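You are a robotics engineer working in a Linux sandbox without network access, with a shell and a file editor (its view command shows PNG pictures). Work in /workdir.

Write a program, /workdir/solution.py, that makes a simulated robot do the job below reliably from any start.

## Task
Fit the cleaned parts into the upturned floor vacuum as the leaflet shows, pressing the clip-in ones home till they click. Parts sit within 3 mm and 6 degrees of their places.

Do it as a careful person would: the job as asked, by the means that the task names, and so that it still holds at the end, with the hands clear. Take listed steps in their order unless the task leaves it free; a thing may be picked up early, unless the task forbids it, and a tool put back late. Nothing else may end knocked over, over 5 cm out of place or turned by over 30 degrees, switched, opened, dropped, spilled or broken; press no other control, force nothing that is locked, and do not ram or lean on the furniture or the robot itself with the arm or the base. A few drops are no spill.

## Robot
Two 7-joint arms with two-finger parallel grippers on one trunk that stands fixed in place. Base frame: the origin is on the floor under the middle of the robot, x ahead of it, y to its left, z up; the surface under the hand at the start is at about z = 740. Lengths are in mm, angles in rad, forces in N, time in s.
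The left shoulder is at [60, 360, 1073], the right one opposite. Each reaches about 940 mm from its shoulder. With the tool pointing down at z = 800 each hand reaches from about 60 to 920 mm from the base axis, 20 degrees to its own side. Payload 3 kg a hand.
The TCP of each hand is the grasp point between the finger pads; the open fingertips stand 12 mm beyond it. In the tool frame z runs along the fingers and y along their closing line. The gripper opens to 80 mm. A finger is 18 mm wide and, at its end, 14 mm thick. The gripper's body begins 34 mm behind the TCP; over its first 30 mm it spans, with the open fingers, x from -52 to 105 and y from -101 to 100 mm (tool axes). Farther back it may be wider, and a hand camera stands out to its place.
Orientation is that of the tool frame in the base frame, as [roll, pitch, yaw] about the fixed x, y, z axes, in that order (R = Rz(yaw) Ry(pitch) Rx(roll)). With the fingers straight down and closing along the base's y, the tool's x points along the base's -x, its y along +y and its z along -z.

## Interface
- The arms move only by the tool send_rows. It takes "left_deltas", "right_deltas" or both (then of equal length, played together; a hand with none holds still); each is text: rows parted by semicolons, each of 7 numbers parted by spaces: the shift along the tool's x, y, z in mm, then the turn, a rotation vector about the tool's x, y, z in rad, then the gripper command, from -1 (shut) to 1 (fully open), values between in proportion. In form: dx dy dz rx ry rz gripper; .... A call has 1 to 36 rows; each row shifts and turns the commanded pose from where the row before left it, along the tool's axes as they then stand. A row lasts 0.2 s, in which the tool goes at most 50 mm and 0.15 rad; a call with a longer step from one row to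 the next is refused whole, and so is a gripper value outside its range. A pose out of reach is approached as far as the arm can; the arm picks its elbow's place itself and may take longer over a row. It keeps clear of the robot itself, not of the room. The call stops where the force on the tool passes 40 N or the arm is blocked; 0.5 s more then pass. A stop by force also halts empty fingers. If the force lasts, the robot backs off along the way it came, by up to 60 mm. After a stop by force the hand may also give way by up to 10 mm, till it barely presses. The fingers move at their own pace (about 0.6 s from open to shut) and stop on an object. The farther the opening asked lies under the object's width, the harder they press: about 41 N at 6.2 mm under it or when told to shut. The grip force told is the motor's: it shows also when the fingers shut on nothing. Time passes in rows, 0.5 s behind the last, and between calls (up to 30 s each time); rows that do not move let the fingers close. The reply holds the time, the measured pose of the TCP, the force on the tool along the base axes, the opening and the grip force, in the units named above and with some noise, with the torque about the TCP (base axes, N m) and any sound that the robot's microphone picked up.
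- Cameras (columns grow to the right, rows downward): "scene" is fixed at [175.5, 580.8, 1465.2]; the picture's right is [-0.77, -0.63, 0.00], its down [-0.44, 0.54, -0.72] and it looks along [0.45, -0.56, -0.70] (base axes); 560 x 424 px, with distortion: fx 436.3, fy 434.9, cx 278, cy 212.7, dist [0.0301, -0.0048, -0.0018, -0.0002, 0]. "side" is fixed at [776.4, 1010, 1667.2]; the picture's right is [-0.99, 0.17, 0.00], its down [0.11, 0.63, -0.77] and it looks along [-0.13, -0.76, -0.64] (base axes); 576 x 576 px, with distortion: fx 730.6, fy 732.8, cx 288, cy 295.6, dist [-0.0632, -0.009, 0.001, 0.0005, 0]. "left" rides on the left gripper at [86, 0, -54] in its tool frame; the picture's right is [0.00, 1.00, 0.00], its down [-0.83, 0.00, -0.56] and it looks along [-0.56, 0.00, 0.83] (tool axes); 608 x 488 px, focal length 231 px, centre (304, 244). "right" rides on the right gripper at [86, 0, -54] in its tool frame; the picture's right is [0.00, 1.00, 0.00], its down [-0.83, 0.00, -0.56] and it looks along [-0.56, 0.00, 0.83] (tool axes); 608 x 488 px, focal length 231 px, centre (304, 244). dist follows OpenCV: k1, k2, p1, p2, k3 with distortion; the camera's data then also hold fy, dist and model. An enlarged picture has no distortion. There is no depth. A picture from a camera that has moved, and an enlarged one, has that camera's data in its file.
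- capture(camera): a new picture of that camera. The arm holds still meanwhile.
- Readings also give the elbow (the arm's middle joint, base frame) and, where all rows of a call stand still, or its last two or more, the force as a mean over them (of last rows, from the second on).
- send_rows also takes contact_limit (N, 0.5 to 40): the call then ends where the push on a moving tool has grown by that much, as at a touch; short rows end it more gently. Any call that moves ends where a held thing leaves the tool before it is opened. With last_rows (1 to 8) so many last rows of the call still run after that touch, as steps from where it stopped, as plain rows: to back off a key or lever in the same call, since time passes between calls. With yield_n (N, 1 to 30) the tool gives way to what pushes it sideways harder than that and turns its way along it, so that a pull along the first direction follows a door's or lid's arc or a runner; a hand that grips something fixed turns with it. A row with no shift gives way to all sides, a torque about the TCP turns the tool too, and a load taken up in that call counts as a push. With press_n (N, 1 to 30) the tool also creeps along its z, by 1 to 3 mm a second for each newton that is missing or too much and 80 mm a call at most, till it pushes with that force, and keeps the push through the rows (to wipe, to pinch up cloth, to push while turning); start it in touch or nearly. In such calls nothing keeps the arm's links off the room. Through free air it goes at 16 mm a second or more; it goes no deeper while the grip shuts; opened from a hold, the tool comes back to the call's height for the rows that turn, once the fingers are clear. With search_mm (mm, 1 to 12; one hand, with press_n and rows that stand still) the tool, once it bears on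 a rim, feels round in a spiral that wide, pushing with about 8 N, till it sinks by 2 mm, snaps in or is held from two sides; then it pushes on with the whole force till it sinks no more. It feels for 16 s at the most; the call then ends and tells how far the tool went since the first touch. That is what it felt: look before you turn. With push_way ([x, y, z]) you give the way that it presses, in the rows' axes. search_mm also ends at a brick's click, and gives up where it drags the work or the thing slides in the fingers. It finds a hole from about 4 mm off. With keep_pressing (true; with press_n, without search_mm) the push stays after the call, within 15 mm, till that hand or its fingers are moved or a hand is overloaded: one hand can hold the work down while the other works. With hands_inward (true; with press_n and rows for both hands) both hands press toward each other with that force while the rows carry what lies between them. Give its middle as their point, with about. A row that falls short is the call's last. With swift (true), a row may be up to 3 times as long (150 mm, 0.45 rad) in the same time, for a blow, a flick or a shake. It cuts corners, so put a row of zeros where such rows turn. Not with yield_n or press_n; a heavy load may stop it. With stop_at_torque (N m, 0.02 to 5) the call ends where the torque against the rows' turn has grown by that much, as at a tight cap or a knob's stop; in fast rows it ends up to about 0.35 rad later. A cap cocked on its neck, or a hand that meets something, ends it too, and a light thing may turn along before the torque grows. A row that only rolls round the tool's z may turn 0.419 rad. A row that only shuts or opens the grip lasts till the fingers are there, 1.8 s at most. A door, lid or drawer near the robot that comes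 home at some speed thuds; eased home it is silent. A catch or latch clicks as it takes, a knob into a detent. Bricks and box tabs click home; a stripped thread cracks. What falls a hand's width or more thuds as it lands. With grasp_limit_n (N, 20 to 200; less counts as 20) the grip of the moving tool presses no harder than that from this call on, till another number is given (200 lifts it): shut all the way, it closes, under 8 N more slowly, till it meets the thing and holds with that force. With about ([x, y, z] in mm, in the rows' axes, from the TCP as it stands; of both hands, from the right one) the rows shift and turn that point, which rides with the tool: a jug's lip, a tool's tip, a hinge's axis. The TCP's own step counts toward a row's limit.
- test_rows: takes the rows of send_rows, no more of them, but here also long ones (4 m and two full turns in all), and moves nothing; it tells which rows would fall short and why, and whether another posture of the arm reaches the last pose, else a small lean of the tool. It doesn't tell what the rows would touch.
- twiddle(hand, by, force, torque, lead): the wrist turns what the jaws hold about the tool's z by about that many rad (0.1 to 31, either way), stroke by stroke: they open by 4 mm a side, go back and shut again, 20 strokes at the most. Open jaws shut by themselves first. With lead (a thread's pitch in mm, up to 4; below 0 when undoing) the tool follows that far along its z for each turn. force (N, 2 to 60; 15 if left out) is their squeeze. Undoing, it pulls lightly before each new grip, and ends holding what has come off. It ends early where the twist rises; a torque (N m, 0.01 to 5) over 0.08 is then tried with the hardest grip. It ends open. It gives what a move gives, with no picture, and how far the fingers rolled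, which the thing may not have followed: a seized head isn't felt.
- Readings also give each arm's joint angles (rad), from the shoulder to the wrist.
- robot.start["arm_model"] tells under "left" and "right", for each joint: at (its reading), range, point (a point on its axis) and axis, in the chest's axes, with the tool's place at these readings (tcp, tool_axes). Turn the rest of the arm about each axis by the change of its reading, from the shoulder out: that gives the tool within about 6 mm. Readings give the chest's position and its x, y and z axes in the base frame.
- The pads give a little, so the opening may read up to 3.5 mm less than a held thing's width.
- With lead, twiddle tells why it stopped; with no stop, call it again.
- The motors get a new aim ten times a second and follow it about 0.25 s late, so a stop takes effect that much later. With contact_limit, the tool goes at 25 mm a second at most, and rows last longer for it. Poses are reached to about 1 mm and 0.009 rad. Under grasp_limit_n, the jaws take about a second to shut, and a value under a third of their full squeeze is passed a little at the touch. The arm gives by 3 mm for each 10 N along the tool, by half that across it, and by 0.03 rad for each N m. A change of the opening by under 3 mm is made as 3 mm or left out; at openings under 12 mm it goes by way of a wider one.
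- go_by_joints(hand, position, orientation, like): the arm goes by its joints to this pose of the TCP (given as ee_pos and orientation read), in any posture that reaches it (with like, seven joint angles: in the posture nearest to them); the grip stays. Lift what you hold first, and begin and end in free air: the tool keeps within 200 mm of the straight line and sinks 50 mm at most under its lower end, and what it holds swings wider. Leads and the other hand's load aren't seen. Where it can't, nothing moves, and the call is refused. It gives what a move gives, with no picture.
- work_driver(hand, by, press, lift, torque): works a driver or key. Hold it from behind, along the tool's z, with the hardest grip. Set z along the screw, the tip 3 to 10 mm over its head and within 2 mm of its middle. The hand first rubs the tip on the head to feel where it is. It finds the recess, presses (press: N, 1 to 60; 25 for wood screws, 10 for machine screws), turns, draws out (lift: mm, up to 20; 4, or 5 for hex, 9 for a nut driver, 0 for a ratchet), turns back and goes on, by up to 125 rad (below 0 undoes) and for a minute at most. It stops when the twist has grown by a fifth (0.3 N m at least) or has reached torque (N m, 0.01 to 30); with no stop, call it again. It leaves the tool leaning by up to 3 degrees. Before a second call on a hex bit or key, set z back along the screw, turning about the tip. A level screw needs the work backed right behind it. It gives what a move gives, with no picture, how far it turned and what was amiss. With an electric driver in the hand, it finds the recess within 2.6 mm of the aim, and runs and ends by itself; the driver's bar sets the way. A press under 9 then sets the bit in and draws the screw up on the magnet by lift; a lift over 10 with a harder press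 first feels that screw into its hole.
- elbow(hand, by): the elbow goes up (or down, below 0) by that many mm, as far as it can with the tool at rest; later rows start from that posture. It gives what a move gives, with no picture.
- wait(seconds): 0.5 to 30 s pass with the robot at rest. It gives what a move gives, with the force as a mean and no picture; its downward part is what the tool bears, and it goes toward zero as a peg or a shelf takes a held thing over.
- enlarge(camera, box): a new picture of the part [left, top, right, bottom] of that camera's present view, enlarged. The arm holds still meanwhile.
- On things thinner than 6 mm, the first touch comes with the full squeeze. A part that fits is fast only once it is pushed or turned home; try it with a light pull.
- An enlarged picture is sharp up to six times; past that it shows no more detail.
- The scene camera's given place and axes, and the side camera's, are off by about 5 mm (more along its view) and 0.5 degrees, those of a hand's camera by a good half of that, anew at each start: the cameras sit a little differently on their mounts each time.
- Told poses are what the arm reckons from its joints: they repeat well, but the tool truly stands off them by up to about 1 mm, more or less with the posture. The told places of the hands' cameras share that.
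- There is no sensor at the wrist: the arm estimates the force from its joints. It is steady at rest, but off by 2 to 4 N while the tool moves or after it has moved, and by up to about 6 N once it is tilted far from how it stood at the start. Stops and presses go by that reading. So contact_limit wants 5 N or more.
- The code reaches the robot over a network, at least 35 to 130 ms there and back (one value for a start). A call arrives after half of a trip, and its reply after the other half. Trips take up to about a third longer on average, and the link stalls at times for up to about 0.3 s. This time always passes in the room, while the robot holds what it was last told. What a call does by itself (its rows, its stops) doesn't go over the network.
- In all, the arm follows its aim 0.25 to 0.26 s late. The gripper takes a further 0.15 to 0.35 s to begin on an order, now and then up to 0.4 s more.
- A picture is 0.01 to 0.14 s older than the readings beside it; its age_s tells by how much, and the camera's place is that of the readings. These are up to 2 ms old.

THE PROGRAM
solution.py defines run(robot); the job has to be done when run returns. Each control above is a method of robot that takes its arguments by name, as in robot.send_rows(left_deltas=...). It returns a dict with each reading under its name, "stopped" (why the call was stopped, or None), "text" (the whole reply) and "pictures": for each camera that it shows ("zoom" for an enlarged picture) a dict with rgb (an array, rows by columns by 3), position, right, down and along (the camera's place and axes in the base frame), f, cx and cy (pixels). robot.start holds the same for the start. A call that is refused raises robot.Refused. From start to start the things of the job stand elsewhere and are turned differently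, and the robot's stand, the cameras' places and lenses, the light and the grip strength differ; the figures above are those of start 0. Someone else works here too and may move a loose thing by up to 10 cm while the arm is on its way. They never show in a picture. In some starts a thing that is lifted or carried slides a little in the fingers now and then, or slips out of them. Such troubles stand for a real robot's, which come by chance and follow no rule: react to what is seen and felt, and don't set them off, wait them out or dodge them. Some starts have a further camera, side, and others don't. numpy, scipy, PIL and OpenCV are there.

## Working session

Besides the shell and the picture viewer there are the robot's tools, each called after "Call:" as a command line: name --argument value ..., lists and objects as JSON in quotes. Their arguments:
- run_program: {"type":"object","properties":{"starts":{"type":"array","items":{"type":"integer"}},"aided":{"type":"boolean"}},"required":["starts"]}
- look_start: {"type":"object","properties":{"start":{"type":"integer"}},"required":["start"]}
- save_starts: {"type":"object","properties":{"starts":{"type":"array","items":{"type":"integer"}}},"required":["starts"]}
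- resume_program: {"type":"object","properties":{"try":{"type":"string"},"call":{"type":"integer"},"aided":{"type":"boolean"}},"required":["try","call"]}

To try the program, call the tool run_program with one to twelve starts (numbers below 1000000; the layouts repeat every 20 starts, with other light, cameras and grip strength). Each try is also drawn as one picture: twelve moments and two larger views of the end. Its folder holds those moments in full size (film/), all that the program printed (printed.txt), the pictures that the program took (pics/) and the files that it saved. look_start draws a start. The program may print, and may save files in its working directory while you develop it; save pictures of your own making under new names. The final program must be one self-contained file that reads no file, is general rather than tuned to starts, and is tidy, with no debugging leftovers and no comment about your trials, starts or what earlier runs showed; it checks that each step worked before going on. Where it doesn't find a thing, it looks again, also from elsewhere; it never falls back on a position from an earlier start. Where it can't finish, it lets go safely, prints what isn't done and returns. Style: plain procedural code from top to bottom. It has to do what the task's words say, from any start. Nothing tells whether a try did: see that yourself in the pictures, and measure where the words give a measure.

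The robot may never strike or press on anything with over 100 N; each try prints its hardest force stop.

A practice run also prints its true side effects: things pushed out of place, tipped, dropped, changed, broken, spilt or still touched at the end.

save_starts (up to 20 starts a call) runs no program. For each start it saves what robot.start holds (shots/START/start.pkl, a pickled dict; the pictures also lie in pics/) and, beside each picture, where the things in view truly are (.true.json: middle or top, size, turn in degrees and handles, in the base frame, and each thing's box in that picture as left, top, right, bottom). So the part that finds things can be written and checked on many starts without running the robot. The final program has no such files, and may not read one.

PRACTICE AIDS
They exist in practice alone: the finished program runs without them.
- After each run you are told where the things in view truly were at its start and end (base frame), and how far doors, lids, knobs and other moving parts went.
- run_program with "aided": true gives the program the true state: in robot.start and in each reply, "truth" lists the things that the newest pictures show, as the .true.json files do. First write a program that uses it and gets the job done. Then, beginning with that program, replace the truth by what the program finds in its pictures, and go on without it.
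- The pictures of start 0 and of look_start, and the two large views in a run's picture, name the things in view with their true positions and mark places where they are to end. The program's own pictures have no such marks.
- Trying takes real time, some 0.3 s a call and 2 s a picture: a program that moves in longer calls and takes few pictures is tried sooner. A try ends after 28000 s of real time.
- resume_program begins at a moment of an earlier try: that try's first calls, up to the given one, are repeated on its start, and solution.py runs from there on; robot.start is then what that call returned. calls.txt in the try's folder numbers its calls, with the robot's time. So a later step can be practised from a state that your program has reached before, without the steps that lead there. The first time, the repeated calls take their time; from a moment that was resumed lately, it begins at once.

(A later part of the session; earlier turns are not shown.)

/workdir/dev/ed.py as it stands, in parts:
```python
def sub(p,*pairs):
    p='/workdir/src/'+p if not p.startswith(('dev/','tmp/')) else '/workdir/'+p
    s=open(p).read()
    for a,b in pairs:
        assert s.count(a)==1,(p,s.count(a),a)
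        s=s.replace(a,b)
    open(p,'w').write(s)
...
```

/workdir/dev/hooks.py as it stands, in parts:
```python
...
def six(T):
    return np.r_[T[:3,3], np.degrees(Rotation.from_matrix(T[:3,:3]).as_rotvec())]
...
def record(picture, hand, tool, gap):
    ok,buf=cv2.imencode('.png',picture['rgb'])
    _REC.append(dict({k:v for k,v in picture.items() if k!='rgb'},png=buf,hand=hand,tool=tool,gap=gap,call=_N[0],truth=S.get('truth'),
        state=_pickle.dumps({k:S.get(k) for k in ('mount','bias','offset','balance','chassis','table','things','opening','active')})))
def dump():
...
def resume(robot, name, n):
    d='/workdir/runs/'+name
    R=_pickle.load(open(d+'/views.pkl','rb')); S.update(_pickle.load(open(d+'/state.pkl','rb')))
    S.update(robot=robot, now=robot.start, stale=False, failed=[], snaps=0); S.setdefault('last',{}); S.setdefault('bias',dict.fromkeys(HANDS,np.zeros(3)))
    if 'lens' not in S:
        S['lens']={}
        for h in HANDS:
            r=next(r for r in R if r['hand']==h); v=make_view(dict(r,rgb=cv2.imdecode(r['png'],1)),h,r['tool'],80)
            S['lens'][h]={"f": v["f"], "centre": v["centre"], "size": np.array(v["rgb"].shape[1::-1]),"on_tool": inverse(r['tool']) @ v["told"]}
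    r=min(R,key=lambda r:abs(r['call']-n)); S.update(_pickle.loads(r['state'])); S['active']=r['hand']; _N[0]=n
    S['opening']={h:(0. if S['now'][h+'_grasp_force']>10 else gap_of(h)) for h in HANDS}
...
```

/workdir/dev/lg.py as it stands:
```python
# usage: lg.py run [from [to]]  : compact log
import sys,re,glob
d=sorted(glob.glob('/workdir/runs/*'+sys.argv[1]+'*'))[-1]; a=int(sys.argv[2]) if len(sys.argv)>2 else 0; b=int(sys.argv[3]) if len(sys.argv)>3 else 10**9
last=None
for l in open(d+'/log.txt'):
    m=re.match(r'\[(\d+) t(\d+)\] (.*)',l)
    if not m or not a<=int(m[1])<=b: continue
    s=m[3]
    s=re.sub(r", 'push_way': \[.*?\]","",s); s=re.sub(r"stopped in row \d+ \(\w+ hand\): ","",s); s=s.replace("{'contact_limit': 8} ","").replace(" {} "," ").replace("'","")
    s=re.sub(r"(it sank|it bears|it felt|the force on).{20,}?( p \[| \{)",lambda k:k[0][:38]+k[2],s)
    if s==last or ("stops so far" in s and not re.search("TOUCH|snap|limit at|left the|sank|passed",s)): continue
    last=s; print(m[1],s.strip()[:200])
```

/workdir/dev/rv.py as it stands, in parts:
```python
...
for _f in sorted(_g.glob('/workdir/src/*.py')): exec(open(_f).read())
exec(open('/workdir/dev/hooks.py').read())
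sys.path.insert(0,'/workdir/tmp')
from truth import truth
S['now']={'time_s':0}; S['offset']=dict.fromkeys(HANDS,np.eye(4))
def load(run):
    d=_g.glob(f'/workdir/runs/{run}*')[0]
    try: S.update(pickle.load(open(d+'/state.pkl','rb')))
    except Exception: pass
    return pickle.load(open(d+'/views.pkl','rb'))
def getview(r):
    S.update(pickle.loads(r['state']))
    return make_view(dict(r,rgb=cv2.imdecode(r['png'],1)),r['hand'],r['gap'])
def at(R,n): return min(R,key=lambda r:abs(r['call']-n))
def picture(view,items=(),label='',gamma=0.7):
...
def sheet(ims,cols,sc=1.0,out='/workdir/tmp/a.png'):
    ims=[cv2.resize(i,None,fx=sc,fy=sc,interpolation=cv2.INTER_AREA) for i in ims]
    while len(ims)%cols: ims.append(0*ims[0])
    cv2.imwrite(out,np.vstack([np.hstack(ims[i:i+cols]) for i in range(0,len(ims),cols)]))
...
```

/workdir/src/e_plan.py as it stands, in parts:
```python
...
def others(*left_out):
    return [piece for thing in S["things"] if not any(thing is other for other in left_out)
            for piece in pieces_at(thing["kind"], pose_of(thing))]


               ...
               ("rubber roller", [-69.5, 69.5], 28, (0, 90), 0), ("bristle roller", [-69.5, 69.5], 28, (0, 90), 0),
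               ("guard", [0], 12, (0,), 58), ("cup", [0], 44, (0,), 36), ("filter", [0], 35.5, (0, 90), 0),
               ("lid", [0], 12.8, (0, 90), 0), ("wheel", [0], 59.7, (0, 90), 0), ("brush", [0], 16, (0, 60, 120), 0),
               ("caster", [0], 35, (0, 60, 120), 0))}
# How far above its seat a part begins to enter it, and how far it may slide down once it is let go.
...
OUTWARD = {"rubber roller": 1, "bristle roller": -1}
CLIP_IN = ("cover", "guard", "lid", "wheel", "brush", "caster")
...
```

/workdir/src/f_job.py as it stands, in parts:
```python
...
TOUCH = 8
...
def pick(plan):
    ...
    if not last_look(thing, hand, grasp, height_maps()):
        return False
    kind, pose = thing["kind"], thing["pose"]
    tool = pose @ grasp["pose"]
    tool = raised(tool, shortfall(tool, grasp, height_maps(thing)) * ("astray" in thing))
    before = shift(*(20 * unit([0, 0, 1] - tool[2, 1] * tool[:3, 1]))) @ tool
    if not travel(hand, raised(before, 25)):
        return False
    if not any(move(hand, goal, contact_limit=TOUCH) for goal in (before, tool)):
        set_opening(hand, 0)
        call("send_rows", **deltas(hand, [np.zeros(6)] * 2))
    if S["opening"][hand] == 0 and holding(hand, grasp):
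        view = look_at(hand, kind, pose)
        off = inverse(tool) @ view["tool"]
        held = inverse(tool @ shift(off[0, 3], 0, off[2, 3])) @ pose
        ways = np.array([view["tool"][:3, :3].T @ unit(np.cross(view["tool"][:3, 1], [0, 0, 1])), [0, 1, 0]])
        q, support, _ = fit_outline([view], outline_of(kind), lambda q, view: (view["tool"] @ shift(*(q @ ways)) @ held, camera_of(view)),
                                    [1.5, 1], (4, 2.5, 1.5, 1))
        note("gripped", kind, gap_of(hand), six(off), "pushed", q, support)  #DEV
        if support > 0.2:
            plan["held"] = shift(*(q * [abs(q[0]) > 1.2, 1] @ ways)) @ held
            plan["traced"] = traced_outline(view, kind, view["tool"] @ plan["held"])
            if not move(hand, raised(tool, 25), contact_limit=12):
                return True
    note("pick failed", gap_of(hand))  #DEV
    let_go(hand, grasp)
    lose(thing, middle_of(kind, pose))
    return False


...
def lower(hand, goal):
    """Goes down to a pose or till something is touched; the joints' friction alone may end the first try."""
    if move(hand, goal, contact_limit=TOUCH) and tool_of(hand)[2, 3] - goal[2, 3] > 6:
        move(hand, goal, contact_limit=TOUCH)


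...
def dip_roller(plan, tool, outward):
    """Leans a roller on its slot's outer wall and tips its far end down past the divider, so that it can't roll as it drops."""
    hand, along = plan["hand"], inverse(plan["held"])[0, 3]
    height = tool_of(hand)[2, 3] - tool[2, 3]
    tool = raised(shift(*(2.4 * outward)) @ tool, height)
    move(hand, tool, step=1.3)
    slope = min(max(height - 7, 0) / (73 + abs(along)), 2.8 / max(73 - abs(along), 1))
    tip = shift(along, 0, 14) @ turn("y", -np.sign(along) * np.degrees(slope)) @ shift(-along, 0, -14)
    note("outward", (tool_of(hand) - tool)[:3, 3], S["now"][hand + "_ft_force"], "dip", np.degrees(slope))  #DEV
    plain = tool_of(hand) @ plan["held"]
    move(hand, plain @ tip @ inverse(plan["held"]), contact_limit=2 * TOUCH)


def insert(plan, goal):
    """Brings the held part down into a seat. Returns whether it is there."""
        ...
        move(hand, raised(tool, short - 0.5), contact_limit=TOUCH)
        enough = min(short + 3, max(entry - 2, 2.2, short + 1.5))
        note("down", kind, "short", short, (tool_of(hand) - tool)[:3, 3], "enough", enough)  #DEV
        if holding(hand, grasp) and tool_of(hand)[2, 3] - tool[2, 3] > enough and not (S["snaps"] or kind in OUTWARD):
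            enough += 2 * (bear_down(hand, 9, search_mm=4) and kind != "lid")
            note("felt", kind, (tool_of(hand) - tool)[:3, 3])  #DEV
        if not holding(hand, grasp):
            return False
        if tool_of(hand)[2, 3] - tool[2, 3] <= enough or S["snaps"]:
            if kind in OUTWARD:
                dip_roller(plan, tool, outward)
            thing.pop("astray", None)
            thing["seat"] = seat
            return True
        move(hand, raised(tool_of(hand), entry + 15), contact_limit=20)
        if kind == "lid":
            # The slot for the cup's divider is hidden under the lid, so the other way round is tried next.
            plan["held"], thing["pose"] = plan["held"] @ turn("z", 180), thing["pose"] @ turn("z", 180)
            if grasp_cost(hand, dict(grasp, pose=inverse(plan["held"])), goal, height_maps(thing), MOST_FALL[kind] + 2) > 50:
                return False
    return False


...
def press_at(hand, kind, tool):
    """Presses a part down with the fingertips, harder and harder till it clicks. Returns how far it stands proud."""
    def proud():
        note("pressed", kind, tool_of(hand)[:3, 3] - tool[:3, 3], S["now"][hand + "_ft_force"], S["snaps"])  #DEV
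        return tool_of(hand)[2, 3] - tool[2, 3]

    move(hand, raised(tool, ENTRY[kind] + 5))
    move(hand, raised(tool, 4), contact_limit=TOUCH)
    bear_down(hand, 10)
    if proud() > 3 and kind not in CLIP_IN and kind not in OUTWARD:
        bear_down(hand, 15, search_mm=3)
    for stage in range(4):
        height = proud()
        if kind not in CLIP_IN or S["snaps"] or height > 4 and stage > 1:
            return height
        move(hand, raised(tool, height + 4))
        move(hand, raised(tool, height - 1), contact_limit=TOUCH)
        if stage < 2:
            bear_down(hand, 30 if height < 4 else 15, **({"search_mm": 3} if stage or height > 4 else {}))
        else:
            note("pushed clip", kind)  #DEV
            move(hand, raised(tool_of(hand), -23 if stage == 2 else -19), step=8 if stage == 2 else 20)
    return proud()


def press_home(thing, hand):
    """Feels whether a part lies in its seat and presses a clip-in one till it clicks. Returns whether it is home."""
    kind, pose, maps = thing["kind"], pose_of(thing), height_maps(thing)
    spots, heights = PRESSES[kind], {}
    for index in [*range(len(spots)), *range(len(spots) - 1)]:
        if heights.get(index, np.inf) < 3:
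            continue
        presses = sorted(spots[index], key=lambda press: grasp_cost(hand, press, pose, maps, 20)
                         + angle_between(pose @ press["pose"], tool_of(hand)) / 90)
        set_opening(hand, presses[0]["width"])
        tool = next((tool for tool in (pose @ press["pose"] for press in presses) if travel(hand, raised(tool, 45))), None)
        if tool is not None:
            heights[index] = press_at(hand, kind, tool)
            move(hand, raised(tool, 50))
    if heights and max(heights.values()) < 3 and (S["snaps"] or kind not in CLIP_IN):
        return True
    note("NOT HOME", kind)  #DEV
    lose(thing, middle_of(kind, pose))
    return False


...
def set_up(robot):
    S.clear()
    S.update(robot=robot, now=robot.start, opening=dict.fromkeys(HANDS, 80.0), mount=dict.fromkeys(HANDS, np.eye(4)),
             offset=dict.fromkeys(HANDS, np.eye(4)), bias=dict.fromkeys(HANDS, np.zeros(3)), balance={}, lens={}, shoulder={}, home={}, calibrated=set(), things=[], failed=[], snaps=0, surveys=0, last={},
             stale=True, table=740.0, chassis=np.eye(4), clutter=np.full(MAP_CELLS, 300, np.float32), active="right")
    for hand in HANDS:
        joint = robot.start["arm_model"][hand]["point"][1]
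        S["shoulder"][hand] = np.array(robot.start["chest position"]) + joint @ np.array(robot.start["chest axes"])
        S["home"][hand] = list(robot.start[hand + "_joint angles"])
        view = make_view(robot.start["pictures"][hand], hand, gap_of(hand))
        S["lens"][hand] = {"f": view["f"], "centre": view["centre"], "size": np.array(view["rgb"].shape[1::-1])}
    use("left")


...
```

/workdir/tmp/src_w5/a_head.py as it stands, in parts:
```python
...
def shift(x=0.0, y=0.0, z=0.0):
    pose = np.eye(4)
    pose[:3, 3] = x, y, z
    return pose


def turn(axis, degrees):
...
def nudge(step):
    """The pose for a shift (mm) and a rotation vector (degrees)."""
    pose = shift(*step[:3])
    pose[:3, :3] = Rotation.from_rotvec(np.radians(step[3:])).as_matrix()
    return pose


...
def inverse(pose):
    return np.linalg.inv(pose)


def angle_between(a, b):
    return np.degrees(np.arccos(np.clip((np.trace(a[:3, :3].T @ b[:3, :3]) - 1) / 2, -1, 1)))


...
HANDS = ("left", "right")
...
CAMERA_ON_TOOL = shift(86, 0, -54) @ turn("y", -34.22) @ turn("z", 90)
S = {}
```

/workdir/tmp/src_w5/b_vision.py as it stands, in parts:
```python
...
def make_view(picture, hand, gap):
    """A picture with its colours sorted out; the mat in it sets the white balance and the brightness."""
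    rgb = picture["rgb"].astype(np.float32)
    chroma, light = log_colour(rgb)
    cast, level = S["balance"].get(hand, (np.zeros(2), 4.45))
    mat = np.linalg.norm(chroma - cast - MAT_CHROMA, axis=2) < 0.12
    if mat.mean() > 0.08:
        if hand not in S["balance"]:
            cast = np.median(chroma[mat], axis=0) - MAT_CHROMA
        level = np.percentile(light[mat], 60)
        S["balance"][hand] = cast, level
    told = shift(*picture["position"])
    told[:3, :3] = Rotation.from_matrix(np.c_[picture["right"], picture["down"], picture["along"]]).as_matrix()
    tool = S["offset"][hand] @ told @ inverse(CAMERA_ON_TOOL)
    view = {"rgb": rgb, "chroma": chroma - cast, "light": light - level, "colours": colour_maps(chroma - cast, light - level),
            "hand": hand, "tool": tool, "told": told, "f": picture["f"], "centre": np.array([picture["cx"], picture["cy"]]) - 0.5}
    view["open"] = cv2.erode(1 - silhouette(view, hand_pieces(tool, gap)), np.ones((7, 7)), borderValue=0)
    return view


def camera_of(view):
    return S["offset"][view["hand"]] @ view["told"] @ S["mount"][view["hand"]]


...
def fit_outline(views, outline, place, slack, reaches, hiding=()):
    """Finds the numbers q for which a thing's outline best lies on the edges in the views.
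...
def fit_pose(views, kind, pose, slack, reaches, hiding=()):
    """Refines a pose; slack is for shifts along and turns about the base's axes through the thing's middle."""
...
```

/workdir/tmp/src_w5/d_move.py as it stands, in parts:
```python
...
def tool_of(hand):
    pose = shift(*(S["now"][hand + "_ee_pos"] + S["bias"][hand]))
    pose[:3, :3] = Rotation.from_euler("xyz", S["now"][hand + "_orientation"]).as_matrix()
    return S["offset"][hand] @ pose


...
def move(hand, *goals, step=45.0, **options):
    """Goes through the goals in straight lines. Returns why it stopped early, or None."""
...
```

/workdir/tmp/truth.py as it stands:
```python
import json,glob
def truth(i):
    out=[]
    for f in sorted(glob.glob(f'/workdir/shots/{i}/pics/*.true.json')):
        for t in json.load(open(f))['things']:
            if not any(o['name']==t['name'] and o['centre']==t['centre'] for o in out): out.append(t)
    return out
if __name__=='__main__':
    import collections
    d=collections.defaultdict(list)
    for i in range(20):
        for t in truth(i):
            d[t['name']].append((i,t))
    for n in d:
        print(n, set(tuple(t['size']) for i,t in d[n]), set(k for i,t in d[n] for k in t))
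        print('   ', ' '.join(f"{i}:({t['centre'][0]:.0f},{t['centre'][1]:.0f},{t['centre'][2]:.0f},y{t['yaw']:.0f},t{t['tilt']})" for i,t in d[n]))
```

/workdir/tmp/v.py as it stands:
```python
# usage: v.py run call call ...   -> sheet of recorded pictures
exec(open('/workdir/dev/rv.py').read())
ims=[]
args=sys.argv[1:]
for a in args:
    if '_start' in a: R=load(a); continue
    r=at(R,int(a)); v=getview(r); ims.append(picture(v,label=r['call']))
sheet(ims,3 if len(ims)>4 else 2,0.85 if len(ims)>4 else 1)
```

```bash
cd /workdir && export OMP_NUM_THREADS=1 && cat > tmp/t23.py <<'E'
import glob,re,numpy as np,collections
rows=[]
for d in sorted(glob.glob('runs/01[89]_*')):
    z=0; hand=None; last=None; out=[]
    for l in open(d+'/log.txt'):
        if '] survey' in l: z=0
        m=re.search(r'===== (.*) (left|right) ',l)
        if m:
            if last: rows.append(last); out.append(last); last=None
            hand=m[2]
        m=re.search(r'\] chassis \[(.*?)\] ([\d.]+)',l)
        if m and float(m[2])>0.45: z+=float(m[1].split(',')[2])
        m=re.search(r'pressed (.*) \[(.*?)\] \[(.*?)\] (\d)',l)
        if m:
            p=float(m[2].split(',')[2]); f=float(m[3].split(',')[2])
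            if p<4: last=(m[1],hand,p,z,f)
    print(d,' '.join(f"{k[:3]}{h[0]}:{p:.1f}({z:+.1f})" for k,h,p,z,f in out))
by=collections.defaultdict(list)
for k,h,p,z,f in rows: by[k].append((p,p+z))
for k,v in by.items():
    v=np.array(v); print(k,len(v),v.mean(0).round(2),v.std(0).round(2))
E
python3 tmp/t23.py; python3 tmp/v.py 021_start138 313 340 345 291
```

```text
runs/018_start103 batl:0.8(+0.4) covl:1.1(+0.3) rubl:0.6(+0.3) brir:-0.2(+0.3) gual:0.9(+0.2) cupl:0.2(+0.1) fill:1.1(+0.5) lidr:0.6(+0.4) whel:1.2(+0.6) wher:0.2(+0.7) casl:0.6(+0.2) brul:0.5(+0.6)
runs/018_start104 batr:0.0(-0.6) covr:-0.2(-0.2) rubl:0.9(-0.3) bril:0.6(+0.2) gual:1.0(+0.0) cupl:0.4(-0.1) fill:1.2(+0.1) lidr:-0.3(+0.0) whel:0.6(+0.4) whel:0.9(+0.3) casr:-0.3(-0.4) brur:-0.4(-0.3)
runs/018_start105 batr:0.0(+0.1) covr:0.0(+0.2) rubl:0.5(+0.1) bril:0.5(+0.1) gual:0.8(+0.1) cupl:-0.1(+0.3) filr:0.3(+0.1) lidl:0.8(+0.3) whel:0.7(+0.3) whel:0.6(+0.3) casl:0.1(+0.3) brur:-0.1(+0.1)
runs/018_start118 batr:0.4(+0.2) covr:0.4(+0.1) rubl:-0.2(+0.1)
runs/019_start107 batr:1.0(+0.1) covr:1.0(+0.2) rubr:0.7(+0.0) brir:1.2(+0.0) brir:1.3(+0.0) guar:1.0(+0.1) cupl:-0.5(+0.2) fill:0.4(+0.1) lidl:0.4(+0.2) wher:0.6(+0.7) whel:-0.1(+0.3) casl:0.0(-0.0) brur:0.4(+0.6)
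runs/019_start108 batr:1.1(-0.2) covr:1.2(-0.1) rubl:0.3(-0.3) brir:1.0(-0.2) guar:1.1(-0.3) cupr:0.1(-0.0) filr:1.3(-0.3) lidr:1.5(-0.2) whel:0.2(+0.1) wher:0.7(+0.7) casr:0.4(+0.2) brur:0.6(+0.2)
runs/019_start109 batr:1.4(-0.1) covr:1.3(+0.2) rubr:1.3(-0.0) bril:0.9(-0.3) gual:0.6(-0.1) cupl:-0.2(-0.0) fill:0.6(-0.1) lidl:0.9(-0.4) whel:0.9(-0.2) whel:0.7(+0.0) casr:0.7(+0.6) brur:1.3(+0.3)
runs/019_start120 batr:0.0(+0.2) covr:0.3(+0.2) rubl:0.9(+0.0) bril:0.5(+0.3) gual:0.8(+0.1) cupr:-0.5(-0.0) filr:0.6(-0.2) lidr:0.8(-0.0) wher:0.8(-0.1) wher:0.5(-0.1) casr:-0.4(-0.2) brur:0.3(-0.1)
runs/019_start122 batl:0.0(+0.4) covr:0.8(+0.0) rubr:0.7(+0.2) brir:0.6(+0.2) gual:0.1(+0.0) cupl:-0.3(+0.1) fill:0.7(+0.1) lidl:0.7(+0.1) whel:0.4(+0.0) whel:0.0(+0.3) casl:-0.2(-0.1) brur:0.8(-0.0)
runs/019_start138 batr:1.3(+0.6) covr:2.9(-0.5) rubl:0.4(-0.0)
battery 10 [0.6  0.71] [0.55 0.68]
cover 10 [0.88 0.92] [0.83 0.74]
rubber roller 10 [0.61 0.62] [0.38 0.41]
bristle roller 9 [0.71 0.78] [0.43 0.33]
guard 8 [0.79 0.8 ] [0.3  0.32]
cup 8 [-0.11 -0.04] [0.31 0.28]
filter 8 [0.77 0.81] [0.35 0.42]
lid 8 [0.68 0.72] [0.47 0.46]
wheel 16 [0.56 0.82] [0.34 0.44]
caster 8 [0.11 0.19] [0.39 0.66]
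brush 8 [0.42 0.6 ] [0.49 0.68]
```

View /workdir/tmp/a.png

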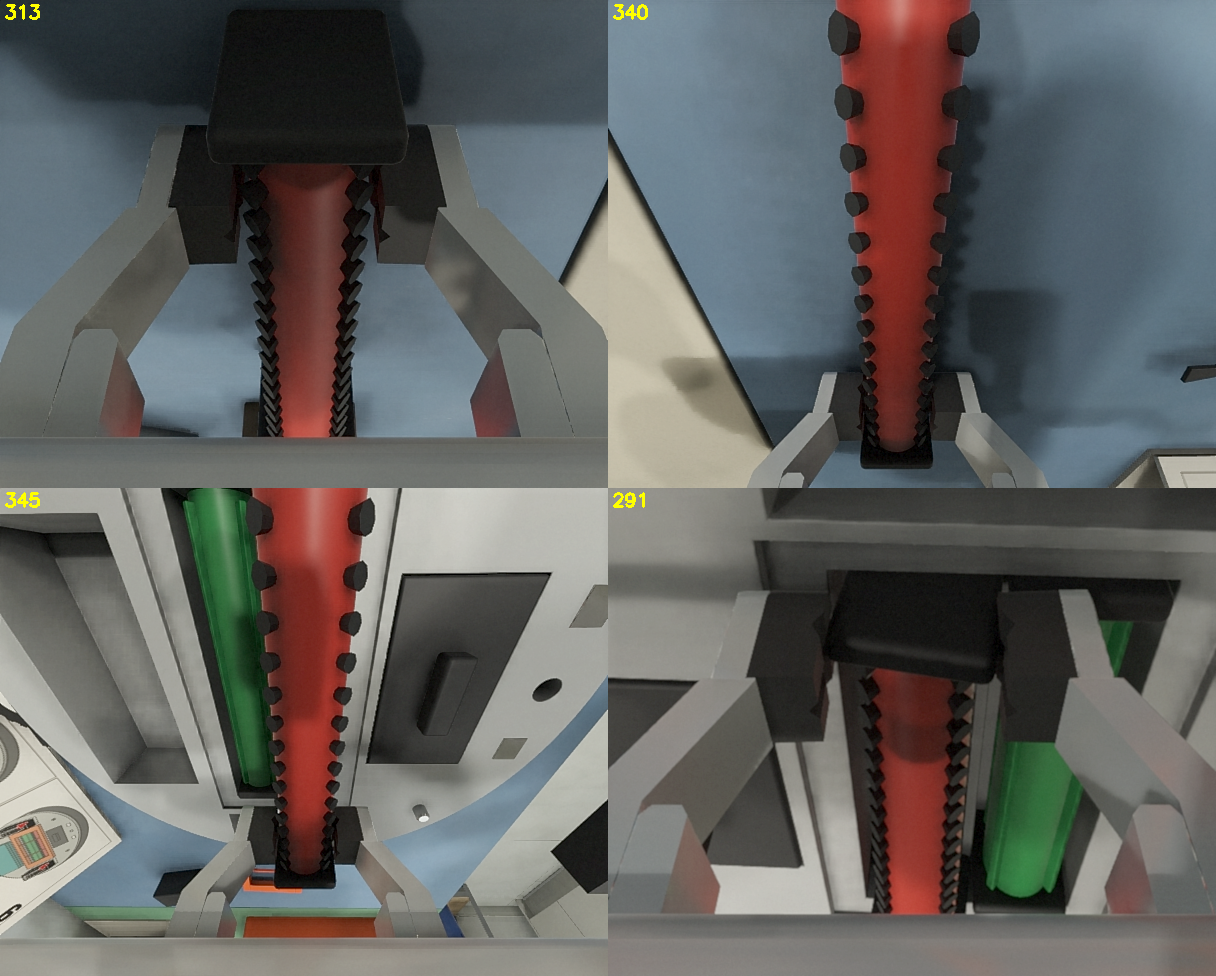

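```bash
cd /workdir && grep -h "calibrated" runs/01[89]_*/log.txt | cut -c1-170; python3 dev/lg.py 019_start138 36 140 | cut -c1-170 | grep -v -E "held|last look"
```

```text
[52 t62] calibrated right 10 [-2.7,1.4,-0.8,0,0,0,-0.5,1.4,1.1,-0.2,0.1,-0.1] 0.94 [415,87.9,797.9,0,0,-0.3]
[66 t87] calibrated left 10 [0.7,-0.8,-0.8,-0.1,0,0,3.6,-1.8,0.7,0,-0.3,0.1] 0.96 [415.6,87.1,797.2,0,0,-0.4]
[52 t60] calibrated right 10 [-0.8,-0.4,0.5,0.1,0.1,-0.2,-0.9,-0.2,-2.8,0.1,0,0.1] 0.95 [487.9,-59.8,798.9,0.1,0,-90.0]
[66 t84] calibrated left 10 [-0.2,1.1,-1.7,-0.1,-0.1,0.1,-1.4,1,5.4,0.2,0.1,0.2] 0.9 [489,-59.6,797.3,0,0,-90.0]
[52 t60] calibrated right 10 [-2.5,0.9,1.6,0,0,-0.1,3.4,0.9,3,0,-0.1,-0.1] 0.97 [425.7,106.6,798.2,0,0,-168.1]
[66 t84] calibrated left 10 [-0.4,1.1,-0.6,0,0,0,-0.1,1.5,-2.8,-0.3,0.1,-0.1] 0.96 [426.3,105.6,797.6,0,0,-168.1]
[52 t59] calibrated right 10 [-3.7,3.3,-3.4,0,0,0,0.3,0.1,-7.5,-0.1,-0.1,-0.3] 0.93 [589.8,140.7,798.1,0,0,-90.0]
[66 t83] calibrated left 10 [0.9,-1,-0.1,0,0,0,1,0,2.8,-0.2,0.3,0.2] 0.92 [588.8,139.8,798.1,0,0,-90.0]
[52 t60] calibrated right 10 [-0.9,1.8,-2.3,0,0,0.2,-1.9,1.1,0.8,-0.1,-0.1,-0.3] 0.96 [470.2,-68.5,797.7,0,0,177.7]
[66 t84] calibrated left 10 [0.4,0.9,0.5,0.1,-0.1,0,-0.8,-0.6,0,0,0,0.1] 0.94 [469.8,-69.4,798.3,0.1,0.1,177.7]
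[52 t60] calibrated right 10 [1.9,-0.6,3.4,0.1,0,-0.2,-1.4,0.9,-3.6,0.1,-0.1,0.1] 0.94 [568.2,-51.8,797.8,0,0,-95.1]
[66 t85] calibrated left 10 [0.3,-1.4,0.5,-0.1,0,0,1.5,2.1,-5.7,-0.1,-0.2,0.3] 0.94 [566.8,-51.9,798.3,0,0,-95.1]
[52 t61] calibrated right 10 [1.5,0.3,-2,0,0,-0.2,-0.2,-1.8,2.1,0,-0.1,-0.1] 0.94 [502.9,85.5,797.5,0,-0.1,-86.9]
[66 t86] calibrated left 10 [-0.3,-0.4,0.4,0,0,0,-0.1,2.1,-0.2,0.1,0,0.3] 0.92 [502.5,85.8,797.8,0,-0.1,-86.9]
[90 t104] calibrated left 10 [-0.2,-1,-5.9,-0.1,0.1,-0.1,1.6,0.9,-1.3,-0.1,0.5,0.3] 0.93 [648.9,-16.1,797.2,0,0.1,-88.4]
[104 t129] calibrated right 10 [1.3,2.4,2,0.1,0,-0.1,-3.6,0.3,0.7,0,0,-0.2] 0.94 [651.3,-17.3,799.2,0,0,-88.4]
[52 t58] calibrated right 10 [4.5,1.1,-1.1,0,0,-0.2,0.1,-4,-0.5,-0.2,0.1,0.2] 0.94 [554.4,116,797.7,0,0,-89.1]
[66 t82] calibrated left 10 [-0.4,0.8,0.8,0,-0.1,0.1,-2.8,1.3,1,-0.1,-0.2,0.1] 0.92 [555.2,116.4,798.5,-0.1,0,-89.0]
[53 t58] calibrated right 9 [0.7,-2.9,1.1,0,0,-0.3,-0.5,-4.6,0.2,0,-0.1,0.2] 0.93 [588.2,138.6,797.1,0,0,-90.0]
[67 t82] calibrated left 10 [-0.9,0.1,0.9,0,0,0,1.3,-0.7,-3.8,0.1,-0.2,0.3] 0.91 [588.3,139.5,798,0,-0.1,-90.0]
40 chassis found 0.94 [(np.float32(-0.227), 0.64), (np.float32(-0.091), 0.31)]
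47 test_rows: right hand would fall short: row 4 (row 4: the arm is stretched; short by 2.0 mm and 0.052 rad; another posture of the arm reaches the last pose)
48 test_rows: right hand would fall short: row 4 (row 4: the arm is stretched; short by 4.0 mm and 0.017 rad; another posture of the arm reaches the last pose)
49 test_rows: right hand would fall short: row 2, 3, 4 (row 2: the arm is stretched; short by 45.0 mm and 0.157 rad; another posture of the arm reaches the last pose)
50 test_rows: right hand would fall short: row 4 (row 4: the arm is stretched; short by 5.0 mm and 0.017 rad; another posture of the arm reaches the last pose)
53 calibrated right 9 [0.7,-2.9,1.1,0,0,-0.3,-0.5,-4.6,0.2,0,-0.1,0.2] 0.93 [588.2,138.6,797.1,0,0,-90.0]
67 calibrated left 10 [-0.9,0.1,0.9,0,0,0,1.3,-0.7,-3.8,0.1,-0.2,0.3] 0.91 [588.3,139.5,798,0,-0.1,-90.0]
72 closer brush [867.3,-176.8,739.1] 0.86
72 leaflet 798.0 -66.0 350.0 0.0
72 survey [588.2,138.6,797.1,0,0,-90.0] filter:0.84@527,-139 cover:0.81@630,-168 wheel:0.74@744,426 lid:0.69@447,-220 rubber roller:0.67@493,389 bristle roller:0.66@406,3
74 ===== battery right [0,-1.8,24.9,11.8,11.8,-89.4] [524.2,138.5,772.6] True 9.94
85 gripped battery 71.6 [0,0,-0.2,0.1,0.2,-0.1] pushed [0.2,-0.1] 0.87
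90 chassis [-0.1,-0.4,0.6,0.1,0,0] 1.0
96 down battery short 14.82 [0.3,-0.7,15.1] enough 17.82
104 pressed battery [0.1,-0.1,1.3] [-3.5, -3.8, 10.7] 0
107 ===== cover right [0,0,17.8,0,0,180.0] [523.8,138.6,794.6] True 0.18
118 gripped cover 11.0 [0.5,-0.3,-0.7,-0.1,0,0.2] pushed [-0.2,-0.2] 1.0
123 chassis [0.1,0.6,-1.1,-0.1,0.1,0] 0.97
126 down cover short 0.0 [0.8,0.3,1.7] enough 2.2
133 TOUCH p [524.1,140.5,823.2] F [0.1,-1,0.9] gap 0.0
134 pressed cover [0,0.6,4.0] [-1.5, -3.8, 10.1] 0
137 {press_n: 30}  {heard: snap} p [524.1,140.7,821.9] F [-8.5,-8.9,30.9] gap 0.0
137 pressed cover [-0.3,0.5,2.9] [-8.5, -8.9, 30.9] 1
```

```bash
cd /workdir && export OMP_NUM_THREADS=1 && cat > tmp/t24.py <<'E'
exec(open('/workdir/dev/rv.py').read())
R=load('019_start138'); ch=None; 
rs=[r for r in R if r['hand']=='right' and (r['call']<54 or r['call'] in (90,123,223))]
V=[getview(r) for r in rs]; st=pickle.loads(at(R,90)['state']); S.update(st); ch=S['chassis']
ims=[]
for r,v in zip(rs,V):
    th=pickle.loads(r['state'])['things']; S['things']=th; hid=others() if r['call']>60 else ()
    cam=camera_of(v); 
    p,s,_=fit_pose([v],'chassis',ch,[3,3,3,.2,.2,1],(4,3,2,1.2,1),hid)
    print(r['call'],'cam',cam[:3,3].round(),'slant',round(np.degrees(np.arccos(-cam[2,2]))),'f',round(v['f'],1),'d',(p-ch)[:3,3].round(1),six(inverse(ch)@p)[3:].round(2),round(s,2),'grown',round(S['grown'],2),'age',r.get('age_s'))
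    if r['call']>60: ims.append(picture(v,[('chassis',ch,(0,255,0)),('chassis',p,(0,0,255))],r['call']))
sheet(ims[1:],2,1.3)
E
python3 tmp/t24.py
```

```text
25 cam [ 326. -421. 1139.] slant 12 f 230.9 d [ 0.4 -0.2  0.1] [ 0.06 -0.03  0.19] 0.96 grown 0.4 age 0.042
28 cam [ 316. -181. 1140.] slant 11 f 230.9 d [-0.1 -0.2  0.1] [ 0.03  0.02 -0.04] 0.84 grown 0.36 age 0.032
31 cam [ 496. -271. 1138.] slant 21 f 230.9 d [-0.3 -0.1 -0. ] [ 0.02 -0.04 -0.1 ] 0.86 grown 0.37 age 0.024
34 cam [ 626. -110. 1138.] slant 28 f 230.9 d [ 0.1 -0.1  0.4] [-0.01 -0.06  0.07] 0.87 grown 0.35 age 0.03
37 cam [ 647. -381. 1137.] slant 29 f 230.9 d [0. 0. 0.] [ 0. -0.  0.] 0.0 grown 0.35 age 0.051
40 cam [ 475. -540. 1136.] slant 20 f 230.9 d [0. 0. 0.] [ 0. -0.  0.] 0.0 grown 0.35 age 0.04
43 cam [429. -15. 993.] slant 48 f 563.5 d [ 0.6  0.4 -0.8] [ 0.04  0.08 -0.03] 0.98 grown 0.17 age 0.02
46 cam [491. 169. 967.] slant 30 f 332.4 d [-0.1  0.   0.1] [ 0.12 -0.05 -0.01] 1.0 grown 0.15 age 0.048
53 cam [616.  39. 966.] slant 30 f 330.4 d [ 0.1 -0.  -0.1] [-0.14  0.11 -0.  ] 1.0 grown 0.15 age 0.02
90 cam [454. 139. 916.] slant 19 f 230.9 d [-0.5  0.1  0.6] [ 0.09 -0.03 -0.02] 0.76 grown 0.15 age 0.052
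123 cam [523.  48. 892.] slant 34 f 230.9 d [ 0.2 -0.1 -0.5] [-0.07  0.07 -0.05] 0.89 grown 0.19 age 0.035
223 cam [581.  37. 869.] slant 49 f 230.9 d [ 0.2  0.2 -2.1] [-0.16  0.05 -0.05] 0.8 grown 0.22 age 0.029
```

View /workdir/tmp/a.png

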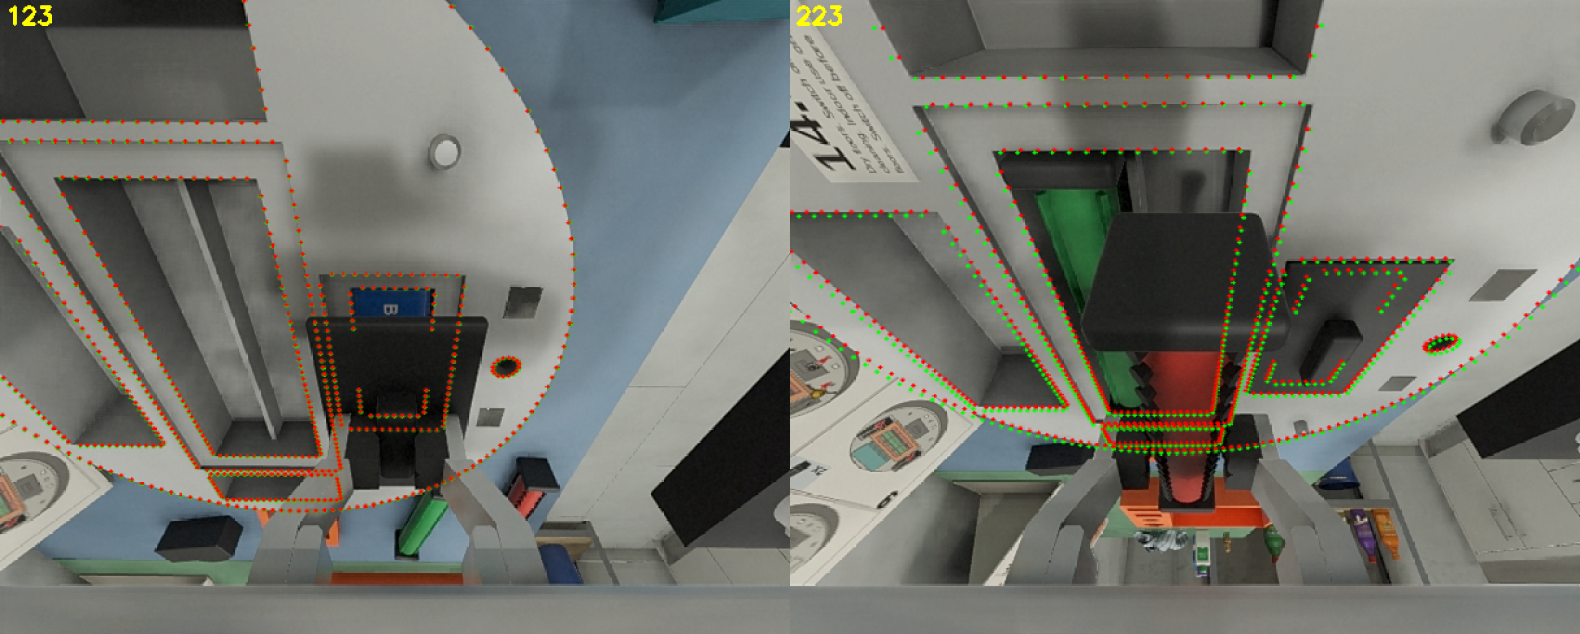

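```bash
cd /workdir && export OMP_NUM_THREADS=1 && cat >> tmp/t24.py <<'E'
S['things']=[]
for name,vs in (('cal',V[:9]),('all',V),('cal+90',V[:10]),('near',V[6:])):
    for prior in (3,10):
        q,s,_=fit_outline(vs,chassis_outline,lambda q,v:(ch@nudge(q[:6]),v['told']@S['mount']['right']@nudge(q[6:])),[8,8,5,.2,.2,4,prior,prior,prior,.4,.4,.4],(4,3,2,1.2,1))
        print(name,prior,q[:6].round(2),'mount',six(S['mount']['right']@nudge(q[6:])).round(2),round(s,2))
for r,v in zip(rs,V): print(r['call'],(v['tool']-r['tool'])[:3,3].round(2),round(angle_between(v['tool'],r['tool']),2),pickle.loads(r['state'])['bias']['right'].round(2))
E
python3 tmp/t24.py | tail -20
```

```text
cal 3 [-0.   -0.   -0.07  0.   -0.   -0.  ] mount [-0.47 -4.64  0.31  0.   -0.08  0.18] 0.93
cal 10 [-0.   -0.   -0.07  0.   -0.   -0.  ] mount [-0.47 -4.65  0.31  0.   -0.08  0.18] 0.93
all 3 [ 0.01  0.01 -0.2  -0.01 -0.02  0.01] mount [-0.52 -4.46  0.39  0.05 -0.07  0.18] 0.85
all 10 [ 0.01  0.01 -0.2  -0.02 -0.02  0.01] mount [-0.52 -4.46  0.39  0.05 -0.07  0.18] 0.85
cal+90 3 [-0.02  0.   -0.03  0.02 -0.02 -0.  ] mount [-0.56 -4.56  0.43  0.02 -0.05  0.18] 0.91
cal+90 10 [-0.02  0.   -0.03  0.02 -0.02 -0.  ] mount [-0.56 -4.56  0.44  0.02 -0.05  0.18] 0.91
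near 3 [-0.08  0.01 -0.56 -0.06 -0.11  0.01] mount [-0.26 -4.34  0.69  0.14 -0.13  0.12] 0.85
near 10 [-0.08  0.01 -0.57 -0.06 -0.11  0.01] mount [-0.26 -4.34  0.69  0.14 -0.13  0.12] 0.85
25 [ 0.16 -2.08  0.86] 0.2 [0. 0. 0.]
28 [-0.09 -0.57  0.31] 0.15 [ 0.07 -0.83  0.34]
31 [-0.17 -0.41  0.18] 0.22 [ 0.03 -1.06  0.47]
34 [-0.02 -0.24  0.06] 0.2 [-0.04 -1.22  0.54]
37 [-0.04 -0.1  -0.16] 0.15 [-0.05 -1.32  0.56]
40 [ 0.41  0.07 -0.24] 0.19 [-0.06 -1.36  0.5 ]
43 [0.03 0.03 0.1 ] 0.19 [ 0.1  -1.33  0.4 ]
46 [-0.11 -0.23  0.26] 0.11 [ 0.11 -1.32  0.44]
53 [-0.   -0.16 -0.02] 0.18 [ 0.07 -1.41  0.55]
90 [-0.96 -0.35 -0.82] 0.21 [-0.09 -1.38  0.48]
123 [ 0.04 -0.3   0.09] 0.13 [-0.06 -1.51  0.62]
223 [-0.31  0.29  0.01] 0.18 [-0.11 -1.5   0.35]
```

```bash
cd /workdir && export OMP_NUM_THREADS=1 && grep -h -E "down (lid|cover|guard|brush|caster|wheel)|felt" runs/01[89]_*/log.txt | sed -E 's/^\[[^]]*\] //; s/short ([0-9.]+) \[[^,]*,[^,]*,([^]]*)\] enough (.*)/s\1 z\2 e\3/; s/\[[^,]*,[^,]*,([^]]*)\]/z\1/' | grep -v "e10$" | awk '{k=$1" "$2; a[k]=a[k]" "($1=="felt"?$3:$4"/"$5)} END{for(k in a) print k":"a[k]}' | sort; python3 - <<'E'
import sys; sys.path.insert(0,'dev')
from ed import *
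sub('d_move.py',('    return S["offset"][hand] @ pose\n','    return S["offset"][hand] @ pose @ shift(z=S["longer"][hand])\n'))
sub('b_vision.py',('    tool = S["offset"][hand] @ told @ inverse(CAMERA_ON_TOOL)\n','    tool = S["offset"][hand] @ told @ inverse(CAMERA_ON_TOOL) @ shift(z=S["longer"][hand])\n'))
sub('e_plan.py',('("cup", [0], 44, (0,), 36)','("cup", [0], 43.3, (0,), 36)'),('("caster", [0], 35,','("caster", [0], 34.5,'))
sub('f_job.py',
('''    if not any(move(hand, goal, contact_limit=TOUCH) for goal in (before, tool)):
''','''    if not move(hand, before, contact_limit=TOUCH):
        lower(hand, tool)
    if np.linalg.norm((tool_of(hand) - tool)[:3, 3]) < 3:
'''),
('''        if support > 0.2:
            plan["held"] = shift(*(q * [abs(q[0]) > 1.2, 1] @ ways)) @ held
''','''        if support > 0.1:
            plan["held"] = shift(*(q * [abs(q[0]) > 1.2, 1] * (support > 0.25) @ ways)) @ held
'''),
('''        if tool_of(hand)[2, 3] - tool[2, 3] <= enough or S["snaps"]:
            if kind in OUTWARD:
''','''        height = tool_of(hand)[2, 3] - tool[2, 3]
        if height <= max(enough, thing.get("wrong way", 0) - 1.2) or S["snaps"]:
            if kind in OUTWARD:
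'''),
('''            plan["held"], thing["pose"] = plan["held"] @ turn("z", 180), thing["pose"] @ turn("z", 180)
''','''            plan["held"], thing["pose"] = plan["held"] @ turn("z", 180), thing["pose"] @ turn("z", 180)
            thing["wrong way"] = min(height, 6.5)
'''),
('''    if proud() > 3 and kind not in CLIP_IN and kind not in OUTWARD:''','''    if proud() > 4.5 and kind not in CLIP_IN and kind not in OUTWARD:'''),
('''        if heights.get(index, np.inf) < 3:
''','''        if heights.get(index, np.inf) < 4.5:
'''),
('''    if heights and max(heights.values()) < 3 and (S["snaps"] or kind not in CLIP_IN):
        return True
''','''    if heights and max(heights.values()) < 4.5 and (S["snaps"] or kind not in CLIP_IN):
        # A part that is home shows how far the fingertips truly reach.
        S["longer"][hand] += 0.4 * np.clip(min(heights.values()) - 0.6, -1.5, 1.5)
        return True
'''),
('''bias=dict.fromkeys(HANDS, np.zeros(3)), balance={}, lens={}, shoulder={}, home={}, calibrated=set(), things=[], failed=[], snaps=0, surveys=0, last={},
''','''bias=dict.fromkeys(HANDS, np.zeros(3)), longer=dict.fromkeys(HANDS, 0.0),
             balance={}, lens={}, shoulder={}, home={}, calibrated=set(), things=[], failed=[], snaps=0, surveys=0, last={},
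'''))
sub('dev/hooks.py',("('mount','bias',","('mount','longer','bias',"),("S.setdefault('last',{});","S.setdefault('last',{}); S.setdefault('longer',dict.fromkeys(HANDS,0.));"))
sub('dev/rv.py',("S['now']={'time_s':0};","S['now']={'time_s':0}; S['longer']=dict.fromkeys(HANDS,0.);"))
E
python3 dev/build.py
```

```text
down brush: z0.9/e3.0 z0.1/e3.0 z1.2/e3.0 z7.2/e3.0 z1.3/e3.0 z0.9/e3.0 z0.6/e3.0 z10.4/e3.0 z1.0/e3.0 z1.0/e3.0 z7.1/e3.0 z0.9/e3.0 z1.4/e3.0 z1.9/e3.0 z1.5/e3.0 z1.5/e3.0
down caster: z2.8/e6.15 z1.2/e5.34 z1.8/e5.52 z1.7/e4.94 z1.8/e5.43 z2.7/e6.13 z3.1/e5.78 z12.2/e4.71
down cover: z1.8/e2.2 z1.7/e2.2 z1.1/e2.2 z1.4/e2.2 z1.7/e2.2 z1.2/e2.2 z1.4/e2.2 z1.1/e2.2 z0.0/e2.2 z1.7/e2.2
down guard: z1.3/e2.35 z0.9/e2.5 z1.5/e2.2 z1.3/e2.2 z1.4/e2.61 z1.1/e2.2 z1.3/e2.2 z-0.1/e2.2
down lid: z4.3/e4.01 z4.4/e3.92 z2.3/e4.01 z4.4/e4.1 z2.7/e3.94 z1.2/e3 z4.1/e3 z2.4/e3 z4.1/e3 z2.0/e3 z4.6/e3 z2.0/e3 z4.4/e3 z3.6/e3 z2.1/e3
down wheel: z6.3/e9.62 z7.3/e10.36 z5.1/e8.74 z6.7/e9.91 z31.4/e8.36 z5.8/e9.23 z6.0/e9.34 z5.5/e8.94 z5.5/e8.89 z5.7/e9.14 z6.1/e9.39 z5.9/e9.11 z6.0/e9.17 z6.1/e9.45 z5.9/e9.68 z5.5/e8.86
felt bristle: roller
felt brush: z1.3 z4.7 z0.9
felt caster: z2.6
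felt cup: z-1.0
felt lid: z4.0 z4.0 z4.3 z3.6 z3.9 z4.4 z4.7 z1.6
felt wheel: z4.6
1772 lines
```

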